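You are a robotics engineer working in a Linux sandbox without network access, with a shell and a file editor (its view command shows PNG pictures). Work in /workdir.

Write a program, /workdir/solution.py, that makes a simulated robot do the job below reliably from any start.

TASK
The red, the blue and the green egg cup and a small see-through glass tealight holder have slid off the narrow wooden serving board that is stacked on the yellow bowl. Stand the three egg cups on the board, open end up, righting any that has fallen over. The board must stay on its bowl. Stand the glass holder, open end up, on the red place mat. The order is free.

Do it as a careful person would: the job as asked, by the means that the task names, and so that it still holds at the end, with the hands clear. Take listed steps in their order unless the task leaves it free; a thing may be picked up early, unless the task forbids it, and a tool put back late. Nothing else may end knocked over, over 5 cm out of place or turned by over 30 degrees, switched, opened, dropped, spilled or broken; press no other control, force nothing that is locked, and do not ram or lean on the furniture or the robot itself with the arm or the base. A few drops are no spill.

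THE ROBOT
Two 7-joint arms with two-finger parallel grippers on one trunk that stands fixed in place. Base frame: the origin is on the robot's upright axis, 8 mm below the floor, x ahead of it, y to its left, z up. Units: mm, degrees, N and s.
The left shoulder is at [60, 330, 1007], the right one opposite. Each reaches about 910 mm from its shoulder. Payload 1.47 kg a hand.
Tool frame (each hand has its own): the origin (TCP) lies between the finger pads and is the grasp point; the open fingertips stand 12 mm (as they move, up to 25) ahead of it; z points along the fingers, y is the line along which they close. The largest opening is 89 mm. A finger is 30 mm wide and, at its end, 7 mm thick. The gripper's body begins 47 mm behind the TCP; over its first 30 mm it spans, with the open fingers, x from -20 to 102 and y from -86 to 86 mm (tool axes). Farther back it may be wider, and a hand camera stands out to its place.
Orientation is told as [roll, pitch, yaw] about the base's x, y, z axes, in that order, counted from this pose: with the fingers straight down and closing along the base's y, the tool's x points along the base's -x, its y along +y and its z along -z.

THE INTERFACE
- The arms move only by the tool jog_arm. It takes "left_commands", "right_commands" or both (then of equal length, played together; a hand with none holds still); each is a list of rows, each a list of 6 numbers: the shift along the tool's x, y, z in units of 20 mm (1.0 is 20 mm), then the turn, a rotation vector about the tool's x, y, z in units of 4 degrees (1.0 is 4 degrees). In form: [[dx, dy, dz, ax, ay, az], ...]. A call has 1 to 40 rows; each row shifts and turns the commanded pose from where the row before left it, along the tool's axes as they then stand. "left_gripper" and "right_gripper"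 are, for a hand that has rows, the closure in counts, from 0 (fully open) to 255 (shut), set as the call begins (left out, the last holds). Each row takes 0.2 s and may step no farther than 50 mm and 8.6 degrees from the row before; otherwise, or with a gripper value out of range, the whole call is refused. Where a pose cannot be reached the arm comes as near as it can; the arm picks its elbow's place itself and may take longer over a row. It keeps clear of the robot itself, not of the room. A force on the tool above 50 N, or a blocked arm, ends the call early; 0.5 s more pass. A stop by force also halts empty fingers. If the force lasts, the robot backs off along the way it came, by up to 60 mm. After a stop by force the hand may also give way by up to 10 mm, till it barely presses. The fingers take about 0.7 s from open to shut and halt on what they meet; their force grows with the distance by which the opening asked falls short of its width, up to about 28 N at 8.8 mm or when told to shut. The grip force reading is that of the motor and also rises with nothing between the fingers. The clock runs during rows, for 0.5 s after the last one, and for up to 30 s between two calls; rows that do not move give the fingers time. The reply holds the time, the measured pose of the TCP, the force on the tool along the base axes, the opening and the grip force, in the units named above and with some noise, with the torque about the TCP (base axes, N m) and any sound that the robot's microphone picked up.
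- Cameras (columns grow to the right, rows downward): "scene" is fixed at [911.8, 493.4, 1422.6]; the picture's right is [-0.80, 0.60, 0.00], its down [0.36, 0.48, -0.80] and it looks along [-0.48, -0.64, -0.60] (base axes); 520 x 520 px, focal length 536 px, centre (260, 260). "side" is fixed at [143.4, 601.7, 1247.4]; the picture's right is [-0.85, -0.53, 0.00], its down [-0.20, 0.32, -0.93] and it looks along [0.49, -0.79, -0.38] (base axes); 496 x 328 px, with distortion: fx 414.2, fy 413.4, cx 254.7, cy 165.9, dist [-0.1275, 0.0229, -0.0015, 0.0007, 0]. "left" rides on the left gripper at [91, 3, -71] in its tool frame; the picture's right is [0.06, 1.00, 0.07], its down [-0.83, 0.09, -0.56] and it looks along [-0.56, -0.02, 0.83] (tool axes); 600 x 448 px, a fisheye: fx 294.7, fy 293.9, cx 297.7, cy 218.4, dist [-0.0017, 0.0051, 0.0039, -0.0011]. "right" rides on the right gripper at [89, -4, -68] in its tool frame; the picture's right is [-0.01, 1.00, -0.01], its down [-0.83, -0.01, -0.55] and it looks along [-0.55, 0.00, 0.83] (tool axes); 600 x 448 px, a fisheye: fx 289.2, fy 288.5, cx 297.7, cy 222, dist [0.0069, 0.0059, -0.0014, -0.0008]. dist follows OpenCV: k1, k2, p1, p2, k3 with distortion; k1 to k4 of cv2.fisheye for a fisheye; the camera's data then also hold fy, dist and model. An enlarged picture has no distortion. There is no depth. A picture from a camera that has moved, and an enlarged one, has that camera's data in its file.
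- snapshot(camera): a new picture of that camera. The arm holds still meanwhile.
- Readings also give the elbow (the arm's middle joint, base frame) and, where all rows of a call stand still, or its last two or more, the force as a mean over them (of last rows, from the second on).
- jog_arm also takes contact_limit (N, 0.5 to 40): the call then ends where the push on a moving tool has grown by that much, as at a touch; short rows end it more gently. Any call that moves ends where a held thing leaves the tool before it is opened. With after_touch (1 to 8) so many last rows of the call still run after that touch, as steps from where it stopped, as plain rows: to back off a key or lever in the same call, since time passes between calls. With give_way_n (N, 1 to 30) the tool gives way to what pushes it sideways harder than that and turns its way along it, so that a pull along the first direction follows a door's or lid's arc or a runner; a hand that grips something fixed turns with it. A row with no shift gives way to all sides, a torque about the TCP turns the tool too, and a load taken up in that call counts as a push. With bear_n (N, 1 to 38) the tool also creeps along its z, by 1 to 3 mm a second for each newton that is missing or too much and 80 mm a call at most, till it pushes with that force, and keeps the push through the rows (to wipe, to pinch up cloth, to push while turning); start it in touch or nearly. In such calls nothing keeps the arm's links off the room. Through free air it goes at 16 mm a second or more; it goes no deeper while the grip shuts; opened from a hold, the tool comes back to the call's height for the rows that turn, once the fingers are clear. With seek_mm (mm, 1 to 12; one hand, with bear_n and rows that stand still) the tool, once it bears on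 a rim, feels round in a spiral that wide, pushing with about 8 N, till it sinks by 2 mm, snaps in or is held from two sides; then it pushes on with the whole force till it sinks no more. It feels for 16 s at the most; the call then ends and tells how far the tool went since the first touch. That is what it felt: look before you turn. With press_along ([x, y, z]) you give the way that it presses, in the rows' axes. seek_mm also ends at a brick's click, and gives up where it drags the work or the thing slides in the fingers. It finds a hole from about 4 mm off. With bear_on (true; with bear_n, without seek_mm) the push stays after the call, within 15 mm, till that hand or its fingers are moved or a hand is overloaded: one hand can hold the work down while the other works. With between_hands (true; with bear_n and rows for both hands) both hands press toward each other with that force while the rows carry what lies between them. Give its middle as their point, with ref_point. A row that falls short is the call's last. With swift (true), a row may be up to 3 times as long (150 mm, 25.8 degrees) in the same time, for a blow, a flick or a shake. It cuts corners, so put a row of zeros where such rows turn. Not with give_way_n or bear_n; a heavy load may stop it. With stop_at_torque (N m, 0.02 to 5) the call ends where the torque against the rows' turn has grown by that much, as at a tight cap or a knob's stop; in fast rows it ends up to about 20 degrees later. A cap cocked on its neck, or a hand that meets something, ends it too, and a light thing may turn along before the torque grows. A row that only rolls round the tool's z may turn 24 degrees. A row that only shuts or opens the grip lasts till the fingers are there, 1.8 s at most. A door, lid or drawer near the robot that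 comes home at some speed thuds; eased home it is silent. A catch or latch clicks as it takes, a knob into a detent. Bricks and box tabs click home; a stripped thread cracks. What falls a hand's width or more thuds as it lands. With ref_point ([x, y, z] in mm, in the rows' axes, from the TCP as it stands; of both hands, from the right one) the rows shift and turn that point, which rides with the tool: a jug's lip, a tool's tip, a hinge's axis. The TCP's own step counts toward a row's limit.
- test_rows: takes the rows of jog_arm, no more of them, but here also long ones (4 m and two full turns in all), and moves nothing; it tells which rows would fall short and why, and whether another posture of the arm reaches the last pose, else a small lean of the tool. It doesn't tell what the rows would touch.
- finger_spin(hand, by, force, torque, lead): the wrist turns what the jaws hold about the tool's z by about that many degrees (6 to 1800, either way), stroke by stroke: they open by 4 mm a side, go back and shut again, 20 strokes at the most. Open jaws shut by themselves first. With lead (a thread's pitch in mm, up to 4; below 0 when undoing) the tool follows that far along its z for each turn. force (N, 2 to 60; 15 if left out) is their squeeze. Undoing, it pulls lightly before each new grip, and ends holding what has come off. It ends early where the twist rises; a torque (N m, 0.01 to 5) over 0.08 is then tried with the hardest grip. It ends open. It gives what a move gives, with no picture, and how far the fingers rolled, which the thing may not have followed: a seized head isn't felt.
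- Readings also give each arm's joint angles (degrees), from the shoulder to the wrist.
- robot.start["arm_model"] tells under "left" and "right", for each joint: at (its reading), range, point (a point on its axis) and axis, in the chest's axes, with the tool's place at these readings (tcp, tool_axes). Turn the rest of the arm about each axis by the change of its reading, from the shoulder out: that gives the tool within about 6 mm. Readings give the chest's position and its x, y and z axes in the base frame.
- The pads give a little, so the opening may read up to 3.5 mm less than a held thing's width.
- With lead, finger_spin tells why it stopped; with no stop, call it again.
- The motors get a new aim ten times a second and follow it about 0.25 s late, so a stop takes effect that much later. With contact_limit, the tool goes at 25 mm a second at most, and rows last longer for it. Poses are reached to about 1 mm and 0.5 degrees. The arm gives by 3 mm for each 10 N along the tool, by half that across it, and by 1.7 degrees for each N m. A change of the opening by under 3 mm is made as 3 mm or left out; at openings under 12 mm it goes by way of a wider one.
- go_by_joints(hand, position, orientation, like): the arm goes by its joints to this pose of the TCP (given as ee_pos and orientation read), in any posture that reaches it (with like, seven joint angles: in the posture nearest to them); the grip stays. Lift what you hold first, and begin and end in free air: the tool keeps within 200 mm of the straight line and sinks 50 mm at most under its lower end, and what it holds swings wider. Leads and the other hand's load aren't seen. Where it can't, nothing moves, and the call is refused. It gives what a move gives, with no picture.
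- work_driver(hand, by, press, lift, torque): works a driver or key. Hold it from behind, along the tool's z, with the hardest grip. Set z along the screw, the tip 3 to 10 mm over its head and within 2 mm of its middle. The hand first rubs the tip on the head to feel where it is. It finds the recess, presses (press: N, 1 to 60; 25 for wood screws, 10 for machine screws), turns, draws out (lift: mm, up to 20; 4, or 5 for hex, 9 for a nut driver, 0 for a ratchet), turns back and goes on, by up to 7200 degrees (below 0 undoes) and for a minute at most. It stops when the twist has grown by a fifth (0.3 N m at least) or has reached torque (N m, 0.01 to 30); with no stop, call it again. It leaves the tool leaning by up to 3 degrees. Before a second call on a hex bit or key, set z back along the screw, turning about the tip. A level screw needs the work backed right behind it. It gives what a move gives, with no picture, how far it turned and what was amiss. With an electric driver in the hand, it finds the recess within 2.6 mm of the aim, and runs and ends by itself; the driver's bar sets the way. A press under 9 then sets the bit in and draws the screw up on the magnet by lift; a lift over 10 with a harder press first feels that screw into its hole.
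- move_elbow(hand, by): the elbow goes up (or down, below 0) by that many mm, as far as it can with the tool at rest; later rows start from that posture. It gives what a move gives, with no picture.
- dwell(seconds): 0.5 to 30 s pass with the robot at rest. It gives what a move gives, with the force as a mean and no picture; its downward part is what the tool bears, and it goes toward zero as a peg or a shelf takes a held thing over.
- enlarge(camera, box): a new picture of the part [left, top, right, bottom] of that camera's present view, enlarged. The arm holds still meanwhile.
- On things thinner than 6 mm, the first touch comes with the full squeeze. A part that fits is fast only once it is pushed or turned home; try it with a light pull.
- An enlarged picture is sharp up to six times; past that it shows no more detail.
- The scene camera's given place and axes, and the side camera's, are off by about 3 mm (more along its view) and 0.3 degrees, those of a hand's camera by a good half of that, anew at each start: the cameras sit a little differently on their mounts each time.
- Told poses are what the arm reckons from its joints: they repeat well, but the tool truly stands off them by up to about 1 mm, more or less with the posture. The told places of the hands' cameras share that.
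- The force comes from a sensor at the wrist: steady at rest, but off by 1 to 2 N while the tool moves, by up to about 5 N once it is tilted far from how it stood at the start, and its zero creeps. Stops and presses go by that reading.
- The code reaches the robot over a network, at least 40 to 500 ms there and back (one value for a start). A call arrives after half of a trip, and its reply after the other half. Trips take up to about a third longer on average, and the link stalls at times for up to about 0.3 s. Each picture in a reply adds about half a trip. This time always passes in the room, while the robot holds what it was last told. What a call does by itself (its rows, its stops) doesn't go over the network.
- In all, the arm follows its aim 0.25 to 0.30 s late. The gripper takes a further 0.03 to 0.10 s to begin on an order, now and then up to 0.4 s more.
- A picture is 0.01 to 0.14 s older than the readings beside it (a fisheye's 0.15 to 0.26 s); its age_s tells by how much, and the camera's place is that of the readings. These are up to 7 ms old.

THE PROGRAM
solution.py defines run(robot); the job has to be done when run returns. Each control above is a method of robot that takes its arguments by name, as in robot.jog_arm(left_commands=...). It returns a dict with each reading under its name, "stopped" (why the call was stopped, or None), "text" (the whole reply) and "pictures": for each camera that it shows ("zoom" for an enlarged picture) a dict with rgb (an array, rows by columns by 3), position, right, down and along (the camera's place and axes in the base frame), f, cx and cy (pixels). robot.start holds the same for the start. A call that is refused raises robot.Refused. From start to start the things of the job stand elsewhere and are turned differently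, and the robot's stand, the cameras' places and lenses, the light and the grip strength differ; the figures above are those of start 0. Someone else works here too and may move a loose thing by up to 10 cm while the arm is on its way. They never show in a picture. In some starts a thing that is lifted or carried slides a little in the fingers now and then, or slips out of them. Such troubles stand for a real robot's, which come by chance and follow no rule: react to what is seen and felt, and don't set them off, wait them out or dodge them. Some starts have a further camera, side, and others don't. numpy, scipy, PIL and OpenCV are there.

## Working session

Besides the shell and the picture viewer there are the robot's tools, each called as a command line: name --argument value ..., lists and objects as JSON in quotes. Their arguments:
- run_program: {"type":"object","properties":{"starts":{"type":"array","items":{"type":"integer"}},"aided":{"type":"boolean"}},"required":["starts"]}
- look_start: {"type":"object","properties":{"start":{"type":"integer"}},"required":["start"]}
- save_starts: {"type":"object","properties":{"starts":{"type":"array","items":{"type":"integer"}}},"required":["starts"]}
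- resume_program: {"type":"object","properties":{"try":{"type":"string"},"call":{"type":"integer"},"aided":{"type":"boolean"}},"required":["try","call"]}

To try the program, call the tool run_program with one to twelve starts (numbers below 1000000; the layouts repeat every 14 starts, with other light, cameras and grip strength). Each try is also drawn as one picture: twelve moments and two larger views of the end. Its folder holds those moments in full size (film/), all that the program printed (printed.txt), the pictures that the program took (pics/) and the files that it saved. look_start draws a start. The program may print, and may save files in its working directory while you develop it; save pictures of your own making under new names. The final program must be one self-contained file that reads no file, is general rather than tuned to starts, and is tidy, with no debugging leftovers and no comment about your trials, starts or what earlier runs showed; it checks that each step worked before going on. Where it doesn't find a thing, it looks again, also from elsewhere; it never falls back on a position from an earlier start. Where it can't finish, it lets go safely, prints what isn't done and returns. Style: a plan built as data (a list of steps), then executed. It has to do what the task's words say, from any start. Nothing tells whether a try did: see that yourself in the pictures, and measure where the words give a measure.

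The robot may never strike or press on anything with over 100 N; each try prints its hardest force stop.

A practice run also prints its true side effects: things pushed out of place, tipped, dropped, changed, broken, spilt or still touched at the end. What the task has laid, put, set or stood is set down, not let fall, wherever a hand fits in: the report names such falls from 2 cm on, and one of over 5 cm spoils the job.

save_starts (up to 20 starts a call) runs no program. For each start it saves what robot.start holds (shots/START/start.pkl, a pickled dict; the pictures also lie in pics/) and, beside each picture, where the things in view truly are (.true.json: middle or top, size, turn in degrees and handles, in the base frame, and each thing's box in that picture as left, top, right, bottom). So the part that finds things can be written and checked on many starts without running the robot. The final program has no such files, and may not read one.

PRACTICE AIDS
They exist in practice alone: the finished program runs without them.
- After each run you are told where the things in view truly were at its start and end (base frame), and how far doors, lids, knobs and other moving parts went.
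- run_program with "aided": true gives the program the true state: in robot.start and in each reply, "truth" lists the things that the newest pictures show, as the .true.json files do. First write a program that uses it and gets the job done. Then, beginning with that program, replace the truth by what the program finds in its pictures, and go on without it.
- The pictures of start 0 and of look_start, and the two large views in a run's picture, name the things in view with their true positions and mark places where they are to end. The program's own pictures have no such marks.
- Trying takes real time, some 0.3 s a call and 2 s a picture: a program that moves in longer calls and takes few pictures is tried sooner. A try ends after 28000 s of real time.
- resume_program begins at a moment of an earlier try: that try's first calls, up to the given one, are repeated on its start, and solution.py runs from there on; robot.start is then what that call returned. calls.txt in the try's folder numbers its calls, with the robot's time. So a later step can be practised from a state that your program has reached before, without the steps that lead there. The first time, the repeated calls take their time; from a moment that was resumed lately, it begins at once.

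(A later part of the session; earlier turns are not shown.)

```bash
cd /workdir && cat src/*.py
```

```text
"""Stand three egg cups on the serving board and the glass holder on the place mat.

Lengths are in mm and angles in radians, in the robot's base frame, unless a name says otherwise.
"""
import itertools
import math
from collections import Counter, namedtuple
from dataclasses import dataclass, field, replace
from functools import cached_property, lru_cache

import cv2
import numpy as np
from scipy import ndimage, optimize
from scipy.spatial.transform import Rotation

# ---------------------------------------------------------------- geometry

UP = np.array([0.0, 0.0, 1.0])
DEG = math.pi / 180
HANDS = ("left", "right")


class Pose(namedtuple("Pose", "p R")):
    """A tool pose: the place of the TCP and the tool's axes as columns."""

    def shifted(self, offset):
        return Pose(self.p + offset, self.R)

    def to_base(self, points):
        return points @ self.R.T + self.p

    def to_tool(self, points):
        return (points - self.p) @ self.R

    def travel_to(self, other):
        """Roughly how far the parts of the hand move between two poses."""
        return norm(self.p - other.p) + 50 * norm(self.R - other.R).sum()


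def norm(v):
    return np.sqrt(np.square(v).sum(-1))


def unit(v):
    v = np.asarray(v, float)
    return v / (norm(v)[..., None] + 1e-12)


def wrap(angle):
    return (angle + math.pi) % (2 * math.pi) - math.pi


def level(heading):
    """The horizontal unit vector with this heading."""
    return np.array([math.cos(heading), math.sin(heading), 0.0])


def heading_of(v):
    return math.atan2(v[1], v[0])


def angle_between(a, b):
    return math.acos(np.clip(unit(a) @ unit(b), -1, 1))


def rotation(vector):
    return cv2.Rodrigues(np.asarray(vector, float))[0]


def swing(a, b):
    """The smallest rotation vector that turns direction a into b."""
    axis = np.cross(a, b)
    if norm(axis) < 1e-9:
        axis = np.cross(a, np.roll(a, 1) + (0.3, 0.5, 0.0))
    return unit(axis) * angle_between(a, b)


def tool_axes(lean, heading):
    """Fingers down with the camera toward heading, then leant by a horizontal rotation vector."""
    return rotation(lean) @ rotation(UP * heading) @ np.diag([1.0, -1.0, -1.0])


def lean_and_heading(axes):
    lean = swing(-UP, axes[:, 2])
    return lean, heading_of(rotation(-lean) @ axes[:, 0])


def plane_grid(origin, first, second, rows, columns):
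    """A 2-D array of places: origin + row * first + column * second."""
    return origin + rows[:, None, None] * first + columns[None, :, None] * second


def ramp(value, low, high):
    return np.clip((value - low) / (high - low), 0, 1)


def maximise(score, start, steps, effort=400):
    """Climb from start; returns the best parameters and their score."""
    start, steps = np.asarray(start, float), np.asarray(steps, float)
    simplex = np.vstack([np.zeros(len(start)), np.eye(len(start))])
    best = optimize.minimize(lambda u: -score(start + u * steps), simplex[0], method="Nelder-Mead",
                             options={"initial_simplex": simplex, "xatol": 0.02, "fatol": 1e-4, "maxfev": effort})
    return start + best.x * steps, -best.fun


def circle(radius, height=0.0, count=24):
    t = np.arange(count) * 2 * math.pi / count
    return np.stack([radius * np.cos(t), radius * np.sin(t), np.full(count, height)], 1)


# ---------------------------------------------------------------- the hand's shape

FULL_OPENING = 88.8
PAD_HALF_WIDTH = 15.0
PAD_LENGTH = 39.0
TOOL_LENGTH = 247.0
WRIST_OFFSET = 76.0
WRIST_REACH = 632.0
MAX_SPIN = 140 * DEG


def fingertip(opening):
    """How far the fingertips stand ahead of the TCP; they swing forward as they close."""
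    return math.sqrt(55.0 ** 2 - (opening / 2 - 9) ** 2) - 30


def block(xs, ys, zs):
    return np.array(list(itertools.product(xs, ys, zs)), float)


def prism(outline, half_width):
    """Corners, ordered like block's, of a four-sided outline in the tool's x-z plane."""
    a, b, c, d = outline
    return np.array([(x, y, z) for pair in ((a, b), (d, c))
                     for y in (-half_width, half_width) for x, z in pair], float)


def hand_parts(opening):
    """The hand as six-faced convex parts in the tool frame: (fingers, body)."""
    half, tip = opening / 2, fingertip(opening)
    finger = [block((-PAD_HALF_WIDTH, PAD_HALF_WIDTH), (half, half + 7.5), (tip - PAD_LENGTH, tip)),
              block((-8, 8), (half + 7, half + 13), (tip - PAD_LENGTH, tip - 8))]
    links = [block((-15, 15), (half + 1, half + 18), (tip - 62, tip - PAD_LENGTH)),
             block((-7, 7), (half + 15, half + 33), (tip - 70, tip - 50)),
             block((-7, 7), (half + 25, max(half + 42, 53)), (-88, tip - 62))]
    body = [prism(((-21, -47), (-37, -150), (38, -150), (30, -47)), 52),
            block((-56, -32), (-17, 17), (-119, -82)),
            prism(((73, -77), (87, -101), (113, -86), (99, -63)), 17),
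            prism(((33, -117), (38, -127), (84, -97), (78, -88)), 7),
            block((-39, 39), (-42, 48), (-290, -150))]
    mirror = np.array([1, -1, 1])
    return (finger + [part * mirror for part in finger],
            links + [part * mirror for part in links] + body)


def surface_points(corners, spacing):
    c = corners.reshape(2, 2, 2, 3)
    ticks = [np.linspace(0, 1, int(norm(edge - c[0, 0, 0]) / spacing) + 2)
             for edge in (c[1, 0, 0], c[0, 1, 0], c[0, 0, 1])]
    t = np.array(list(itertools.product(*ticks)))
    t = t[((t == 0) | (t == 1)).any(1)]
    w = np.stack([1 - t, t], 2)
    return np.einsum("ni,nj,nk,ijkd->nd", w[:, 0], w[:, 1], w[:, 2], c)


@lru_cache(maxsize=None)
def hand_points(opening):
    """Points on the hand's surface at a whole-millimetre opening: (fingers, body)."""
    fingers, body = hand_parts(opening)
    return (np.vstack([surface_points(part, 7) for part in fingers]),
            np.vstack([surface_points(part, 12 if part[:, 2].max() > -140 else 25) for part in body]))


# ---------------------------------------------------------------- pictures

LENS_HALF_ANGLE = 58 * DEG


def camera_pose(picture):
    return Pose(np.array(picture["position"], float),
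                np.array([picture[k] for k in ("right", "down", "along")], float).T)


class View:
    """A hand camera's picture, with its lens model and the part that the hand itself hides."""

    def __init__(self, picture, mount, opening):
        self.rgb = np.ascontiguousarray(picture["rgb"])
        self.position, self.axes = camera_pose(picture)
        self.tool = Pose(self.position - self.axes @ mount.R.T @ mount.p, self.axes @ mount.R.T)
        self.focal = np.array([picture["f"], picture.get("fy", picture["f"])], float)
        self.centre = np.array([picture["cx"], picture["cy"]], float) - 0.5
        self.fisheye = np.array(picture["dist"]) if picture.get("model") == "fisheye" else None
        self.shape = self.rgb.shape[:2]
        fingers, body = hand_parts(opening)
        outlines = [self.tool.to_base(surface_points(part, 12)) for part in fingers + body[:7]]
        rim = 2 * int(self.focal[0] * 0.025) + 1
        self.clear = 1 - cv2.dilate(self.cover(outlines), np.ones((rim, rim), np.uint8))
        self.clear[self.rays(self.pixels) @ self.axes[:, 2] < math.cos(LENS_HALF_ANGLE)] = 0

    @property
    def pixels(self):
        return np.dstack(np.meshgrid(np.arange(self.shape[1]), np.arange(self.shape[0])))

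    @cached_property
    def logs(self):
        return np.log(cv2.GaussianBlur(self.rgb.astype(np.float32), (0, 0), 0.7) + 8)

    @cached_property
    def dark_lines(self):
        """How much darker than its two sides each pixel of a thin line is."""
        size = 35 if self.fisheye is None else 7
        disc = cv2.getStructuringElement(cv2.MORPH_ELLIPSE, (size, size))
        depth = cv2.morphologyEx(self.logs[..., :2].mean(2), cv2.MORPH_BLACKHAT, disc)
        return cv2.GaussianBlur(np.tanh(depth / 0.6), (0, 0), (size - 4) / 5)

    def _stretch(self, angle):
        return 1 + sum(k * angle ** (2 * i + 2) for i, k in enumerate(self.fisheye))

    def project(self, points):
        q = (points - self.position) @ self.axes
        if self.fisheye is None:
            scale = 1 / np.maximum(q[..., 2], 1.0)
        else:
            r = np.hypot(q[..., 0], q[..., 1]) + 1e-9
            angle = np.minimum(np.arctan2(r, q[..., 2]), 1.6)
            scale = angle * self._stretch(angle) / r
        return q[..., :2] * scale[..., None] * self.focal + self.centre

    def rays(self, pixels):
        q = (np.asarray(pixels, float) - self.centre) / self.focal
        r = norm(q)[..., None] + 1e-9
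        if self.fisheye is None:
            angle = np.arctan(r)
        else:
            angle = r
            for _ in range(4):
                angle = r / self._stretch(angle)
        return np.concatenate([q / r * np.sin(angle), np.cos(angle)], -1) @ self.axes.T

    def on_plane(self, pixels, height):
        rays = self.rays(pixels)
        return self.position + rays * (height - self.position[2]) / np.minimum(rays[..., 2:], -1e-3)

    def cover(self, bodies):
        """A mask of what these convex bodies, each given by points, cover in the picture."""
        mask = np.zeros(self.shape, np.uint8)
        for points in bodies:
            pixels = np.clip(self.project(points), -8000, 8000) * 16
            cv2.fillConvexPoly(mask, cv2.convexHull(pixels.round().astype(np.int32)), 1, shift=4)
        return mask

    def sample(self, image, points):
        """An image of this view read at a 2-D array of places, and where they are in sight."""
        pixels = self.project(points).astype(np.float32)
        seen = cv2.remap(self.clear, pixels, None, cv2.INTER_NEAREST) > 0
        return cv2.remap(image, pixels, None, cv2.INTER_LINEAR, borderMode=cv2.BORDER_REPLICATE), seen


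# ---------------------------------------------------------------- the model of the table

WORK_LOW, WORK_HIGH = np.array([270.0, -810.0]), np.array([1020.0, 810.0])
MAP_CELL = 6.0
CUPS = ("red", "blue", "green")
GLASS = "glass"
BOARD_THICKNESS = 5.6
BOWL_HEIGHT = 81.0
MAT_SIZE = (447.0, 333.0)
MAT_THICKNESS = 1.5
CHAIR_BACK = 115.0
WALL = 2.5

# Outlines of the round things, foot first: (radius, height over the middle).
CUP_OUTLINE = np.array([(19.1, -21.1), (8.8, -9.5), (20.9, 7.0), (21.75, 21.1)])
GLASS_OUTLINE = np.array([(30.0, -29.0), (34.0, -23.0), (34.0, 29.0)])
BOWL_OUTLINE = np.array([(52.0, -40.5), (69.0, -22.0), (78.0, 0.0), (83.0, 30.0), (90.0, 35.0), (90.0, 40.5)])


def work_grid(height, cell=MAP_CELL):
    """Places that cover all that the arms can reach, at one height."""
    xs, ys = (np.arange(low, high, cell) for low, high in zip(WORK_LOW, WORK_HIGH))
    return plane_grid(height * UP, level(0), level(90 * DEG), xs, ys)


def read_map(cells, points, floor=0.0):
    """A map of the work area, flat or solid, read at these points."""
    index = (points - np.append(WORK_LOW, floor))[..., :cells.ndim] / MAP_CELL
    values = ndimage.map_coordinates(cells, index.reshape(-1, cells.ndim).T, order=1, mode="nearest")
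    return values.reshape(np.shape(points)[:-1])


@dataclass(frozen=True, eq=False)
class Vessel:
    """A round, open thing; its axis points from its foot to its open end."""
    name: str
    centre: np.ndarray
    axis: np.ndarray
    outline: np.ndarray

    @property
    def radius(self):
        return self.outline[-1, 0]

    @property
    def half_height(self):
        return self.outline[-1, 1]

    @property
    def tilt(self):
        return angle_between(self.axis, UP)

    @cached_property
    def axes(self):
        """A frame whose third axis is the thing's own."""
        x, y, z = self.axis
        sign = math.copysign(1.0, z)
        k = -1 / (sign + z)
        return np.array([[1 + sign * k * x * x, k * x * y, x], [sign * k * x * y, sign + k * y * y, y],
                         [-sign * x, -y, z]])

    def rings(self, count=16):
        turned = circle(1.0, count=count) @ self.axes.T
        return self.centre + self.outline[:, :1, None] * turned + self.outline[:, 1:, None] * self.axis

    def resting_on(self, height):
        return replace(self, centre=self.centre + UP * (height - self.rings(32)[..., 2].min()))

    def carried_to(self, pose):
        """This thing, given in the tool's frame, in the base frame."""
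        return replace(self, centre=pose.to_base(self.centre), axis=pose.R @ self.axis)

    def distance(self, points):
        offset = points - self.centre
        reach = norm(offset)
        distance = np.array(reach - norm(self.outline).max())
        near = distance < 25
        if near.any():
            height = offset[near] @ self.axis
            q = np.stack([np.sqrt(np.maximum(reach[near] ** 2 - height ** 2, 0)), height], 1)
            line = np.vstack([self.outline[0] * (0, 1), self.outline, self.outline[-1] * (0, 1)])
            sides, rel = np.diff(line, axis=0), q[:, None] - line[:-1]
            along = np.clip((rel * sides).sum(2) / (sides ** 2).sum(1), 0, 1)
            inside = q[:, 0] < np.interp(height, self.outline[:, 1], self.outline[:, 0], -1, -1)
            distance[near] = norm(rel - along[..., None] * sides).min(1) * np.where(inside, -1, 1)
        return distance


@dataclass(frozen=True, eq=False)
class Slab:
    """A flat, oblong thing like the serving board; top is the middle of its upper face."""
    top: np.ndarray
    heading: float
    length: float
    width: float

    @cached_property
    def frame(self):
        return Pose(self.top, rotation(UP * self.heading))

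    @property
    def corners(self):
        return self.frame.to_base(block((-0.5, 0.5), (-0.5, 0.5), (0,)) * (self.length, self.width, 0))

    def margin(self, points):
        """How far inside the board's outline these points lie, seen from above."""
        return (np.array([self.length, self.width]) / 2 - abs(self.frame.to_tool(points)[..., :2])).min(-1)

    def distance(self, points):
        size = np.array([self.length, self.width, BOARD_THICKNESS])
        out = abs(self.frame.to_tool(points) + UP * BOARD_THICKNESS / 2) - size / 2
        return norm(np.maximum(out, 0)) + np.minimum(out.max(-1), 0)


@dataclass
class Scene:
    """What is known of the table. The maps hold how far inside the mat and the table top a place
    lies, and how tall the other things stand there."""
    table: float
    board: Slab
    bowl: Vessel
    mat: np.ndarray
    top: np.ndarray
    clutter: np.ndarray
    things: dict = field(default_factory=dict)

    @cached_property
    def clutter_distance(self):
        solid = np.arange(0, 330, MAP_CELL) < self.clutter[..., None]
        solid[0, 0, 0] = True
        return np.float32(ndimage.distance_transform_edt(~solid) * MAP_CELL - MAP_CELL / 2)

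    def raised(self, by):
        def lifted(thing):
            return replace(thing, centre=thing.centre + by * UP)

        return replace(self, table=self.table + by, board=replace(self.board, top=self.board.top + by * UP),
                       bowl=lifted(self.bowl), things={name: lifted(t) for name, t in self.things.items()})
< truncated lines 398-1483 >
... float)
SQUEEZE = 14.0
MAX_ROUNDS = 40
MAX_ATTEMPTS = 10
MAX_CHOICES = 25
UNREADABLE = (ValueError, IndexError, ZeroDivisionError, cv2.error)  # from fits to pictures that show nothing usable


class Job:
    """The robot, what it knows of the table, and the actions that plans are made of."""

    def __init__(self, robot):
        self.arms = [Arm(robot, hand) for hand in HANDS]
        self.arm = None           # the arm that is away from its rest
        self.way_out = []         # waypoints that lead its hand out of a tight place
        self.grip = None          # how it holds its load
        self.scene = None
        self.felt_table = None
        self.views = []           # from the last survey
        self.close_ups = []       # of the thing that was inspected last
        self.in_doubt = True      # whether things may lie otherwise than the scene says
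        self.handled = False      # whether anything was touched since the last survey
        self.dropped = set()      # what left the fingers without being set down
        self.attempts = Counter()

    def plan(self):
        """The steps from here to the end of the job, as far as the scene is known."""
        if self.in_doubt:
            return [Step(self.survey)] if self.attempts["scene"] < 5 else []
        if self.felt_table is None and self.attempts["table"] < 3:
            return [Step(self.feel_table)]
        names = [name for name in self.left_to_do() if self.attempts[name] < MAX_ATTEMPTS]
        found = sorted((name for name in names if name in self.scene.things), key=self.turn_of)
        if found:
            return [Step(action, (name,)) for name in found for action in (self.inspect, self.pick, self.put)]
        if self.handled:
            return [Step(self.survey)]
        return [Step(self.search, (name,)) for name in names[:1]]

    def recovery(self):
        """The steps that free the hand after a setback; each is tried whether or not the last one worked."""
        self.in_doubt = True
        return [Step(self.put_aside), Step(self.let_go), Step(self.back_out)]

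    def left_to_do(self):
        return [name for name in (GLASS, *CUPS)
                if self.scene is None or name in self.dropped or not self.scene.in_place(name)]

    def turn_of(self, name):
        """The glass comes first, then cups that lean on others, then those that are easiest to take."""
        if name == GLASS:
            return -math.inf
        cup = self.scene.things[name]
        planner = Planner(self.scene, self.arms_by_reach(cup.centre)[0], name)
        return next(planner.grasps(cup), (math.inf,))[0] - 50 * (22 * DEG < cup.tilt < 70 * DEG)

    # ---- moving about

    def rest(self):
        """Bring the working arm back to its rest, high over its side of the table."""
        arm = self.arm
        if self.grip is not None:
            raise Setback(f"the {arm.hand} hand is not free")
        if arm is not None:
            end = arm.aim(*LOOKOUTS[-1] * (1, arm.side, 1))
            above = arm.pose.shifted(UP * max(end.p[2] - arm.pose.p[2], 0))
            arm.move(Planner(self.scene, arm).route(arm.pose, end, arm.opening) or [above, end], leeway=40.0)
            self.arm = None
            arm.untangle()

    def arms_by_reach(self, place):
        return sorted(self.arms, key=lambda arm: norm(arm.shoulder - place))

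    def call_on(self, place, second_choice=False):
        """Make the arm that is nearer to this place the working one."""
        arm = self.arms_by_reach(place)[second_choice]
        if arm is not self.arm:
            self.rest()
        self.arm = arm
        return arm

    def choose(self, planner, options, poses_of, opening, held=None):
        """The first option whose poses the arm can get to and go through, and the route there."""
        for _, option in itertools.islice(options, MAX_CHOICES):
            poses = poses_of(option)
            route = planner.route(self.arm.pose, poses[0], opening(option), held)
            if route and self.arm.can_follow(route + poses[1:]):
                return option, route
        raise Setback(f"the {self.arm.hand} arm finds no clear way")

    def back_out(self):
        if self.way_out:
            self.arm.move(self.way_out, 8.0)
            self.way_out = []

    # ---- looking

    def survey(self):
        """Look over the whole table with both hands' cameras, from somewhat other places each time."""
        self.attempts.update(["survey", "scene"])
        self.rest()
        self.views = []
        lookouts = LOOKOUTS + 25 * level(137.5 * DEG * self.attempts["survey"]) * (self.attempts["survey"] > 1)
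        for arm in reversed(self.arms):
            arm.unwind()
            for lookout in lookouts * (1, arm.side, 1):
                arm.move([arm.aim(*lookout)], leeway=80.0, opening=FULL_OPENING)
                self.views.append(arm.snapshot())
        self.take_stock(self.views)

    def take_stock(self, views):
        scene = read_scene(views, self.felt_table)
        if scene is None:
            raise Setback("the board on its bowl or the mat is not to be seen")
        self.scene, self.in_doubt, self.handled = scene, False, False
        self.attempts["scene"] = 0

    def visit(self, thing, earlier):
        """Bring the camera to where it sees the thing from a new side."""
        planner = Planner(self.scene, self.arm, thing.name)
        _, route = self.choose(planner, planner.viewpoints(thing, earlier), lambda pose: [pose], lambda _: FULL_OPENING)
        self.arm.move(route, opening=FULL_OPENING)

    def search(self, name):
        """Look under the board's ends and round the bowl for a thing that the survey did not show."""
        self.attempts[name] += 3
        board, views = self.scene.board, []
        for offset in ((-120, 0), (120, 0), (0, 105), (0, -105)):
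            hideout = Vessel(name, board.frame.to_base(np.append(offset, 0)), UP, CUP_OUTLINE)
            hideout = hideout.resting_on(self.scene.table)
            self.call_on(hideout.centre)
            for count in (0, 1):
                self.visit(hideout, views[len(views) - count:])
                views.append(self.arm.snapshot())
        self.take_stock(self.views + views)

    def feel_table(self):
        """Touch the bare table with the fingertips to learn its exact height."""
        self.attempts["table"] += 1
        arm = self.call_on(self.arms[0].shoulder, self.attempts["table"] == 3)
        planner = Planner(self.scene, arm)
        poses = [Pose(spot + fingertip(0) * UP, tilted(arm.bearing(spot), 0.0)) for spot in planner.free_spots]
        pose, route = self.choose(planner, enumerate(poses), lambda pose: way_from(pose, (40 * UP, -10 * UP)),
                                  lambda _: FULL_OPENING)
        arm.move(route, opening=0.0)
        arm.move([pose.shifted(16 * UP)], contact_limit=4.0)
        self.way_out = route[-1:]
        touched = arm.sink_to_touch(pose.p[2], pose.p[2] - 12)
        error = arm.pose.p[2] - pose.p[2]
        self.back_out()
        if not touched or abs(error) > 9:
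            raise Setback("the touch does not agree with the pictures")
        self.scene = self.scene.raised(error)
        self.felt_table = self.scene.table

    def inspect(self, name):
        """Look at the thing closely from two sides, to see exactly where and how it lies."""
        self.attempts[name] += 1
        scene, thing = self.scene, self.scene.things[name]
        goal = work_grid(scene.table).reshape(-1, 3)[scene.mat.argmax()] if name == GLASS else thing.centre
        self.call_on((thing.centre + goal) / 2, self.attempts[name] in (6, 9))
        self.close_ups = []
        for _ in range(2):
            self.visit(thing, self.close_ups)
            self.close_ups.append(self.arm.zoom(thing.centre))
        self.locate(thing, self.close_ups, any_way_up=True)

    def locate(self, thing, views, any_way_up=False):
        found = refit(self.scene, thing, views, any_way_up)
        if found is None:
            raise Setback(f"the {thing.name} one is not where it was expected")
        self.scene.things[thing.name] = found
        return found

    # ---- handling

    def holds_load(self):
        return self.grip is not None and self.arm.opening > self.grip.width - SQUEEZE + 4

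    def check_load(self):
        if not self.holds_load():
            self.dropped.add(self.grip.held.name)
            raise Setback(f"the {self.grip.held.name} one is not in the fingers")

    def pick(self, name):
        """Grip the thing and lift it clear."""
        if name not in self.left_to_do():
            return
        arm, thing = self.arm, self.scene.things[name]
        planner = Planner(self.scene, arm, name)
        grip, route = self.choose(
            planner, planner.grasps(thing),
            lambda g: way_from(g.pose, [*g.empty_way[::-1], 0, *g.laden_way]), lambda g: g.opening)
        arm.move(route, opening=grip.opening)
        last_look = arm.zoom(thing.centre)
        shift = self.locate(thing, self.close_ups + [last_look] * 2).centre - thing.centre
        if norm(shift) > 8:
            raise Setback(f"the {name} one has moved")
        grip = grip._replace(pose=grip.pose.shifted(shift * (1, 1, 0)))
        self.handled, self.way_out = True, way_from(grip.pose, grip.empty_way)
        arm.move(self.way_out[::-1] + [grip.pose], 4.0, contact_limit=4.0)
        self.grip = grip
        arm.set_opening(grip.width - SQUEEZE)
        self.check_load()
        if arm.opening > grip.width + 6:
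            raise Setback(f"the {name} one sits askew in the fingers")
        self.way_out = []
        arm.move(way_from(grip.pose, grip.laden_way), 6.0)
        if about_to_slip(self.look_at_load(), grip.held):
            self.let_go()
            raise Setback(f"the {name} one slid to the fingertips and was set back")

    def look_at_load(self):
        """How the load sits in the fingers now. The glass is only felt: its goal leaves room for a slide."""
        self.check_load()
        arm, held = self.arm, self.grip.held
        if held.name != GLASS:
            held = refit_load(self.scene, arm.zoom(arm.pose.to_base(held.centre)), held)
            self.grip = self.grip._replace(held=held)
        return held

    def carry(self, to_goal):
        """Bring the load over a place where it can be set down, aiming anew when it slides on the way."""
        arm, width, held = self.arm, self.grip.width, self.grip.held
        planner = Planner(self.scene, arm, held.name)
        for _ in range(4):
            landing, route = self.choose(
                planner, planner.set_downs(held, width, arm.pose, to_goal),
                lambda g: way_from(g.pose, [*g.laden_way, 0, *g.empty_way]), lambda _: width, held)
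            arm.move(route, 22.0)
            held = self.look_at_load()
            if norm(held.centre - landing.held.centre) < 4 and angle_between(held.axis, landing.held.axis) < 9 * DEG:
                break
        return landing

    def check_board(self):
        """Make sure, with both hands' cameras, that the cups on the board stand where the scene says."""
        scene = self.scene
        cups = [scene.things[name] for name in CUPS if name != self.grip.held.name and scene.in_place(name)]
        if cups:
            middle = scene.board.top + 20 * UP
            views = [arm.snapshot() if arm is self.arm else arm.zoom(middle, 170) for arm in self.arms]
            for cup in cups:
                if shifted_on_board(scene, cup, views):
                    raise Setback(f"the {cup.name} one has moved on the board")

    def land(self, to_goal):
        """Lower the load until it touches at the expected height, or twice at the same height above that."""
        arm, errors = self.arm, []
        for _ in range(3):
            landing = self.carry(to_goal)
            hover, height = arm.pose, landing.pose.p[2]
            on_board = self.scene.over_board(landing.held.carried_to(landing.pose))
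            if on_board:
                self.check_board()
            touched = arm.sink_to_touch(height, height - (13 if on_board else 28))
            self.check_load()
            error = arm.pose.p[2] - height
            repeated = any(abs(error - other) < 2 for other in errors) and (error < 25 or not on_board)
            if touched and (error < 8 or repeated):
                return landing
            errors.append(error)
            arm.move([hover], 6.0)
        raise Setback(f"the {landing.held.name} one finds no footing")

    def put(self, name, to_goal=True):
        """Set the load down: at its goal, or on the table if it has to be gripped anew."""
        if self.grip is None:
            return
        arm, landing = self.arm, self.land(to_goal)
        thing = self.grip.held.carried_to(arm.pose)
        self.release(landing)
        self.dropped.discard(name)
        self.scene.things[name] = thing = settled(thing, self.scene.floor_under(thing))
        self.back_out()
        if norm(self.locate(thing, [arm.zoom(thing.centre)]).centre - thing.centre) > 20:
            raise Setback(f"the {name} one did not stay where it was put")

    def release(self, grip):
        self.way_out = way_from(self.arm.pose, grip.empty_way)
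        self.arm.set_opening(max(grip.opening, self.arm.opening + 10))
        self.grip = None

    def put_aside(self):
        if self.holds_load() and not self.way_out:
            self.put(self.grip.held.name, to_goal=False)

    def let_go(self):
        """Open the fingers; a load that is still in the air is first lowered until it touches."""
        if self.holds_load() and not self.way_out:
            lowest = self.grip.held.carried_to(self.arm.pose).rings()[..., 2].min()
            height = self.arm.pose.p[2] - lowest + self.scene.table
            self.arm.sink_to_touch(height, height - 40)
        if self.grip is not None:
            _, way = Planner(self.scene, self.arm, self.grip.held.name).empty_way(self.arm.pose, self.grip.opening)
            self.release(self.grip._replace(empty_way=way))


def execute(steps):
    """Carry out the steps in order; False if one of them met with a setback."""
    try:
        for step in steps:
            step.action(*step.things)
    except (Setback, *UNREADABLE) as setback:
        print(f"Setback: {setback}.")
        return False
    return True


def run(robot):
    job = Job(robot)
    for _ in range(MAX_ROUNDS):
        steps = job.plan()
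        if not steps:
            break
        if not execute(steps):
            for step in job.recovery():
                execute([step])
    execute([Step(job.rest)])
    if job.in_doubt or job.handled:
        print("Not done: the last look over the table, which would confirm how things stand.")
    for name in job.left_to_do():
        print("Not done:", "the glass holder does not stand on the mat." if name == GLASS
              else f"the {name} egg cup does not stand on the board.")
```

```bash
cd /workdir && sed -n 135,175p src/30_scene.py; cat src/40_find.py src/42_table.py src/50_arm.py
```

```text
            return replace(thing, centre=thing.centre + by * UP)

        return replace(self, table=self.table + by, board=replace(self.board, top=self.board.top + by * UP),
                       bowl=lifted(self.bowl), things={name: lifted(t) for name, t in self.things.items()})

    def solids(self, ignore):
        return [self.board, self.bowl] + [t for t in self.things.values() if t.name != ignore]

    def distances(self, points, ignore=None):
        """For each obstacle on the table, the distance from each point to it."""
        return np.array([read_map(self.clutter_distance, points, self.table)]
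                        + [solid.distance(points) for solid in self.solids(ignore)])

    def distance(self, points, ignore=None):
        return self.distances(points, ignore).min(0)

    def hidden(self, points, eye, ignore):
        """Whether the board, the bowl or another thing of the job stands between these points and the eye."""
        rays = points[..., None, :] + unit(eye - points)[..., None, :] * np.arange(20, 200, 5)[:, None]
        return np.any([(solid.distance(rays) < 3).any(-1) for solid in self.solids(ignore)], 0)

    def over_board(self, thing):
        return thing.centre[2] > self.board.top[2] and self.board.margin(thing.centre) > 0

    def floor_under(self, thing):
        """The height of the flat face that the thing rests on, or None if it is caught in the bowl."""
        if self.over_board(thing):
            return self.board.top[2]
        if norm((thing.centre - self.bowl.centre)[:2]) < self.bowl.radius - 12:
            return None
        return self.table + (MAT_THICKNESS if read_map(self.mat, thing.centre) > 0 else 0.0)

    def in_place(self, name):
        thing = self.things.get(name)
        if thing is None or thing.tilt > 12 * DEG:
            return False
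        if name == GLASS:
            return read_map(self.mat, thing.centre) > thing.radius + 15
        return self.over_board(thing) and self.board.margin(thing.centre) > thing.radius


# ---------------------------------------------------------------- finding things

def mean_over(views, images, points, least=2.0):
    """The mean of the views' images at these places; places seen by few views count for less."""
    total, count = 0.0, 0.0
    for view, image in zip(views, images):
        values, seen = view.sample(image, points)
        total, count = total + values * seen, count + seen
    return (total / np.maximum(count, least)).astype(np.float32)


def edge_field(views, grid, least=4):
    """The edges that the views agree on in a plane, as vectors at twice their normal's angle in the grid."""
    total, count = 0.0, 0.0
    for view in views:
        image, seen = view.sample(view.logs, grid)
        gx, gy = cv2.Sobel(image, -1, 0, 1) / 4, cv2.Sobel(image, -1, 1, 0) / 4
        edges = cv2.blur(np.dstack([(gx * gx - gy * gy).sum(2), 2 * (gx * gy).sum(2)]), (3, 3))
        total, count = total + edges * (seen / (norm(edges) + 0.01))[..., None], count + seen
    return (total / np.maximum(count, least)[..., None]).astype(np.float32)


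def find_rings(views, radius, heights, count):
    """The middles of the clearest level rings of about this radius."""
    cell = 3.0
    span = np.arange(-int(radius / cell) - 4, int(radius / cell) + 5) * cell
    x, y = np.meshgrid(span, span, indexing="ij")
    line = np.exp(-((np.hypot(x, y) - radius) / (2 + radius / 25)) ** 2)
    kernels = [line / line.sum() * wave(2 * np.arctan2(y, x)) for wave in (np.cos, np.sin)]
    grids, matches = np.array([work_grid(height, cell) for height in heights]), []
    for grid in grids:
        edges = edge_field(views, grid)
        edges *= norm(edges)[..., None]
        matches.append(sum(cv2.filter2D(edges[..., i], -1, kernels[i]) for i in (0, 1)))
    return peaks(np.array(matches), grids, count, radius)


def peaks(scores, places, count, apart):
    """The places of the highest scores that lie this far apart on the table."""
    found = []
    for _ in range(count):
        best = np.unravel_index(scores.argmax(), scores.shape)
        if scores[best] <= 0:
            break
        found.append((places[best], scores[best]))
        scores = np.where(norm((places - places[best])[..., :2]) > apart, scores, 0)
    return found


def edge_strength(views, points, normals):
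    """The mean contrast across edges through these points (rows of the arrays are edges)."""
    total, count = 0.0, 1e-6
    for view in views:
        inner, seen = view.sample(view.logs, points - 1.5 * normals)
        outer, _ = view.sample(view.logs, points + 1.5 * normals)
        step = norm(cv2.blur(inner - outer, (3, 1)))
        total, count = total + (np.sqrt(step + 0.01) * seen).sum(), count + seen.sum()
    return total / count


def find_board(views, rim):
    """The board over the bowl's rim, from the edges that agree between the views at that height."""
    cell, half = 1.5, 160
    span = np.arange(-half, half + 1) * cell
    grid = plane_grid(rim + 4 * UP, level(0), level(90 * DEG), span, span)
    tensor = edge_field(views, grid)

    def edges_along(heading):
        along, across = level(heading)[:2], level(heading + 90 * DEG)[:2]
        at = (plane_grid(0, along, across, span, span) / cell + half).astype(np.float32)
        turned = cv2.remap(tensor, at[..., 1], at[..., 0], cv2.INTER_LINEAR)
        return -turned @ level(2 * heading)[:2]

    def best_pair(profile, shortest, longest, off_centre):
        gap, middle = span[None] - span[:, None], (span[None] + span[:, None]) / 2
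        root = np.sqrt(np.maximum(profile, 0))
        score = (root[None] + root[:, None]) * (gap > shortest) * (gap < longest) * (abs(middle) < off_centre)
        return score.max(), middle.flat[score.argmax()], gap.flat[score.argmax()]

    (_, side, width), heading = max((best_pair(edges_along(h)[abs(span) < 130].mean(0), 80, 110, 45), h)
                                    for h in np.arange(0, 180, 1) * DEG)
    ends = -edges_along(heading)[:, abs(span - side) < width / 2 - 4].mean(1)
    _, shift, length = best_pair(ends, 3.0 * width, 3.45 * width, 65)
    centre = rim + shift * level(heading) + side * level(heading + 90 * DEG) + 4 * UP

    def outline_strength(q):
        along, across, t = level(q[3]), level(q[3] + 90 * DEG), np.linspace(-0.46, 0.46, 40)[:, None]
        normals = np.array([across, -across, along, -along])[:, None]
        lines = np.array([t * q[4] * along] * 2 + [t * q[5] * across] * 2)
        return edge_strength(views, q[:3] + lines + normals * q[[5, 5, 4, 4], None, None] / 2, normals)

    q, strength = maximise(outline_strength, [*centre, heading, length, width], [1, 1, 2, 0.01, 2, 2])
    return Slab(q[:3] + 1.5 * UP, *q[3:]) if strength > 0.3 and norm((q[:3] - rim)[:2]) < 45 else None


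def fit_bowl(views, rim):
    """The bowl, from the outer edge of its rim."""
    normals = circle(1.0, count=120)[None]
    q, _ = maximise(lambda q: edge_strength(views, np.append(q[:2], rim[2]) + q[2] * normals, normals),
                    [*rim[:2], 88.0], [3, 3, 2])
    return np.append(q[:2], rim[2])


def redness(logs):
    return logs[..., 0] - logs[..., 1]


def table_colour(view, bowl, table):
    """The table's commonest colour in this view, as logarithms."""
    grid = work_grid(table, 12.0)
    colours, seen = view.sample(view.logs, grid)
    colours = colours[seen & (grid[..., 0] > bowl[0] - 70)]
    colours = colours[colours[:, 1] >= np.median(colours[:, 1])]
    mode = np.median(colours, 0)
    for _ in range(5):
        mode = np.average(colours, 0, np.exp(-(norm(colours - mode) / 0.2) ** 2))
    return mode


def largest(mask):
    labels, count = ndimage.label(mask)
    return labels == 1 + np.bincount(labels.ravel(), minlength=2)[1:].argmax() if count else mask


def depth_inside(mask):
    return ndimage.distance_transform_edt(np.pad(mask, 1))[1:-1, 1:-1] * MAP_CELL


def find_mat(views, colours, table):
    """A map of how far inside the red mat each place lies. Shadows are reddish too, but lack its shape."""
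    reddish = [ramp(redness(view.logs - colour), 0.02, 0.12) * ramp(colour[1] - view.logs[..., 1], 0.05, 0.25)
               for view, colour in zip(views, colours)]
    grid, span = work_grid(table), np.arange(-53, 54) * MAP_CELL
    share = mean_over(views, reddish, grid)

    def fitted(heading):
        margin = Slab(np.zeros(3), heading, *MAT_SIZE).margin(plane_grid(0, level(0), level(90 * DEG), span, span))
        match = cv2.filter2D(share, -1, np.sign(margin) * (margin > -30), borderType=cv2.BORDER_CONSTANT)
        return match.max(), Slab(grid.reshape(-1, 3)[match.argmax()], heading, *MAT_SIZE)

    _, outline = max(map(fitted, np.arange(0, 180, 2) * DEG), key=lambda fit: fit[0])
    mask = ndimage.binary_fill_holes((share > 0.55) & (outline.margin(grid) > -12))
    return depth_inside(largest(ndimage.binary_opening(mask, iterations=5)))


def find_table_top(views, bowl, table):
    """A map of how far behind the table's near edge each place lies."""
    grid = work_grid(table, 3.0)
    edges, best = edge_field(views, grid), (0.0, 0.0, 0.0)
    for heading in np.arange(-25, 25, 0.5) * DEG:
        depth = (bowl - grid) @ level(heading)
        front = (depth > 60) & (depth < 330)
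        votes = np.bincount((depth[front] / 3).round().astype(int), edges[front] @ level(2 * heading)[:2])
        best = max(best, (votes.max(), 3.0 * votes.argmax(), heading))
    return (work_grid(table) - bowl) @ level(best[2]) + best[1]


def backgrounds(views, colours, table, mat, top):
    """For each view, the pixels that show nothing but table, mat or floor."""
    shade = mean_over(views, [v.logs[..., 1] - c[1] for v, c in zip(views, colours)], work_grid(table))
    darkest = np.clip(0.72 * np.percentile(shade[mat > 0], 12), -0.9, -0.4)
    for view, colour in zip(views, colours):
        red, green, blue = np.moveaxis(view.logs - colour, 2, 0)
        ground = view.on_plane(view.pixels, table)
        inside = read_map(top, ground)
        floor, warmth = (inside < 0) & (view.clear > 0), red - blue
        plain = (green > darkest) & (red - green > -0.25)
        plain &= cv2.morphologyEx(green, cv2.MORPH_GRADIENT, np.ones((3, 3))) < 0.2
        if floor.any():
            plain[floor] = warmth[floor] < np.median(warmth[floor]) + 0.15
        plain |= (read_map(ndimage.grey_dilation(mat, 3), ground) > 0) | (abs(inside) < 9)
        yield cv2.morphologyEx(np.uint8(plain), cv2.MORPH_OPEN, np.ones((9, 9), np.uint8))


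def map_clutter(views, plains, table, board, top):
    """A map of how tall things stand: the air is empty where views see the background through it."""
    air = np.stack([work_grid(table + height) for height in np.arange(3, 250, MAP_CELL)], 2)
    flat = air.reshape(air.shape[0], -1, 3)
    empty, looks = 0, 0
    for view, plain in zip(views, plains):
        kind, seen = view.sample(np.where(view.cover([board.corners]), 2, plain).astype(np.uint8), flat)
        seen &= (kind < 2) | (flat[..., 2] > board.top[2])
        empty, looks = empty + (seen & (kind > 0)), looks + seen
    solid = ((empty < 2) & (empty < 0.21 * looks) & (looks >= 2)).reshape(air.shape[:3])
    footing = ndimage.binary_dilation(solid[..., 3:7].all(2), iterations=4) | (top < 20)
    solid &= footing[..., None] | (air[..., 2] < table + 45)
    solid &= (top >= 20)[..., None] | (air[..., 2] < table + CHAIR_BACK)
    layer, heights = solid[..., 0], np.zeros(air.shape[:2])
    for k in range(solid.shape[2]):
        layer = ndimage.binary_dilation(layer) & solid[..., k:k + 3].any(2)
        heights[layer & solid[..., k]] = (k + 1) * MAP_CELL
    return ndimage.grey_opening(heights, 2)


# ---------------------------------------------------------------- the arms

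STILL = [0.0] * 6
ROW_TURN = 8.4 * DEG
EASY_POSTURE = [0, 0, 0, 90, 0, 90, 0]  # joint angles in degrees: elbow up, nothing twisted


class Setback(Exception):
    """A step did not work out; the robot has to look again and plan anew."""


class Arm:
    """One arm with its gripper and camera."""

    def __init__(self, robot, hand):
        self.robot, self.hand, self.reading = robot, hand, robot.start
        self.shoulder = np.add(robot.start["chest position"], robot.start["arm_model"][hand]["point"][0])
        self.side = 1 if hand == "left" else -1
        lens = camera_pose(robot.start["pictures"][hand])
        self.camera = Pose(self.pose.to_tool(lens.p), self.pose.R.T @ lens.R)
        self.first_view = View(robot.start["pictures"][hand], self.camera, self.opening)

    @property
    def pose(self):
        turn = Rotation.from_euler("xyz", self.reading[self.hand + "_orientation"], degrees=True)
        return Pose(np.array(self.reading[self.hand + "_ee_pos"], float),
                    turn.as_matrix() @ np.diag([-1.0, 1.0, -1.0]))

    @property
    def opening(self):
        return self.reading[self.hand + "_gripper_width"]

    def bearing(self, point):
        return heading_of(point - self.shoulder)

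    def posture(self, pose):
        """Where the wrist is at this pose, and how far the tool is spun from the middle of its range."""
        lean, heading = lean_and_heading(pose.R)
        flange = pose.p - TOOL_LENGTH * pose.R[:, 2]
        bearing = self.bearing(flange)
        return flange - WRIST_OFFSET * rotation(lean) @ level(bearing), wrap(heading - bearing)

    def strain(self, pose):
        """A cost that is zero at easy poses and infinite at those out of reach."""
        wrist, spin = self.posture(pose)
        stretch, spread = norm(wrist - self.shoulder), norm((wrist - self.shoulder)[:2])
        if stretch > WRIST_REACH or spread < 170 or abs(spin) > MAX_SPIN:
            return math.inf
        return (max(0.0, stretch - WRIST_REACH + 40) / 40 + max(0.0, 250 - spread) / 60
                + (spin / MAX_SPIN) ** 4)

    def between(self, start, end, step, turn):
        """Poses along a straight move, turning the way that stays inside the wrist's range."""
        leans, headings = zip(lean_and_heading(start.R), lean_and_heading(end.R))
        spin = self.posture(end)[1] - self.posture(start)[1]
        sweep = spin + wrap(headings[1] - headings[0] - spin)
        if abs(wrap(sweep)) < 20 * DEG:
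            sweep = wrap(sweep)
        count = math.ceil(max(norm(end.p - start.p) / step, (abs(sweep) + norm(leans[1] - leans[0])) / turn, 1))
        return [Pose(start.p + t * (end.p - start.p),
                     tool_axes(leans[0] + t * (leans[1] - leans[0]), headings[0] + t * sweep))
                for t in np.arange(1, count + 1) / count]

    def trace(self, waypoints, step, turn):
        return [pose for a, b in zip(waypoints, waypoints[1:]) for pose in self.between(a, b, step, turn)]

    def rows(self, waypoints, step, turn=ROW_TURN):
        poses = [self.pose] + self.trace([self.pose] + list(waypoints), step, turn)
        return [[*(a.to_tool(b.p) / 20).tolist(),
                 *(Rotation.from_matrix(a.R.T @ b.R).as_rotvec(degrees=True) / 4).tolist()]
                for a, b in zip(poses, poses[1:])]

    def ask(self, control, **arguments):
        try:
            return getattr(self.robot, control)(**arguments)
        except self.robot.Refused as refusal:
            raise Setback(f"the robot refused {control}: {refusal}") from refusal

    def can_follow(self, waypoints):
        for coarse in (1, 1.5, 2.5):
            rows = self.rows(waypoints, 70 * coarse, 20 * DEG * coarse)
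            if len(rows) <= 40:
                break
        try:
            return "fall short" not in self.ask("test_rows", **{self.hand + "_commands": rows})["text"]
        except Setback:
            return False

    def jog(self, rows, opening=None, **options):
        """Play rows; returns why they were stopped, or None."""
        if opening is not None:
            options[self.hand + "_gripper"] = int(np.clip(255 * (1 - opening / FULL_OPENING), 0, 255))
        for first in range(0, len(rows), 40):
            self.reading = self.ask("jog_arm", **{self.hand + "_commands": rows[first:first + 40]}, **options)
            if self.reading["stopped"]:
                return self.reading["stopped"]
        return None

    def move(self, waypoints, step=40.0, leeway=6.0, **options):
        """Go through the waypoints, halting for a row at each so that no corner is cut."""
        stopped = self.jog(self.rows([pose for pose in waypoints for _ in range(2)], step) + [STILL], **options)
        if stopped:
            raise Setback(f"the {self.hand} arm {stopped.split(';')[0]}")
        if norm(self.pose.p - waypoints[-1].p) > leeway:
            raise Setback(f"the {self.hand} arm fell short")

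    def set_opening(self, opening):
        self.jog([STILL] * 4, opening)

    def sink_to_touch(self, expected, lowest):
        """Go straight down, most slowly near the TCP's expected height; returns whether something was felt."""
        for height, step in ((expected + 7, 2.0), (expected - 9, 0.5), (lowest, 1.0)):
            drop = self.pose.p[2] - height
            if drop > 0 and self.jog(self.rows([self.pose.shifted(-drop * UP)], step), contact_limit=3.0):
                return True
        return False

    def unwind(self):
        """Turn the wrist's last joint away from the end of its range."""
        angle = self.reading[self.hand + "_joint angles"][6]
        if abs(angle) > 110:
            self.jog([STILL[:5] + [math.copysign(2.0, angle * self.side)]] * 8)

    def untangle(self):
        """In free air, bring the joints back to an easy posture if they have wound far out of it."""
        angles, position, orientation = (self.reading[f"{self.hand}_{reading}"]
                                         for reading in ("joint angles", "ee_pos", "orientation"))
        if abs(np.subtract(angles, EASY_POSTURE)).max() > 85:
            self.reading = self.ask("go_by_joints", hand=self.hand, position=position, orientation=orientation,
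                                    like=EASY_POSTURE)

    def aim(self, eye, target, roll=0.0):
        """The tool pose that puts the camera at eye, looking at target."""
        along = unit(target - eye)
        axes = tool_axes(np.zeros(3), self.bearing(eye) + roll)
        axes = rotation(swing(axes @ self.camera.R[:, 2], -UP)) @ axes
        axes = rotation(swing(-UP, along)) @ axes
        return Pose(eye - axes @ self.camera.p, axes)

    def snapshot(self):
        return View(self.ask("snapshot", camera=self.hand)["pictures"][self.hand], self.camera, self.opening)

    def zoom(self, centre, radius=62.0):
        """An enlarged view of what lies round this place."""
        lens, place = self.first_view, self.pose.to_tool(centre)
        half = min(lens.focal[0] * math.atan2(radius, norm(place - self.camera.p)), 170)
        middle = np.clip(lens.project(lens.tool.to_base(place)), half, np.array(lens.shape[::-1]) - half - 1)
        box = [int(v) for v in (*(middle - half), *(middle + half))]
        return View(self.ask("enlarge", camera=self.hand, box=box)["pictures"]["zoom"], self.camera, self.opening)
```

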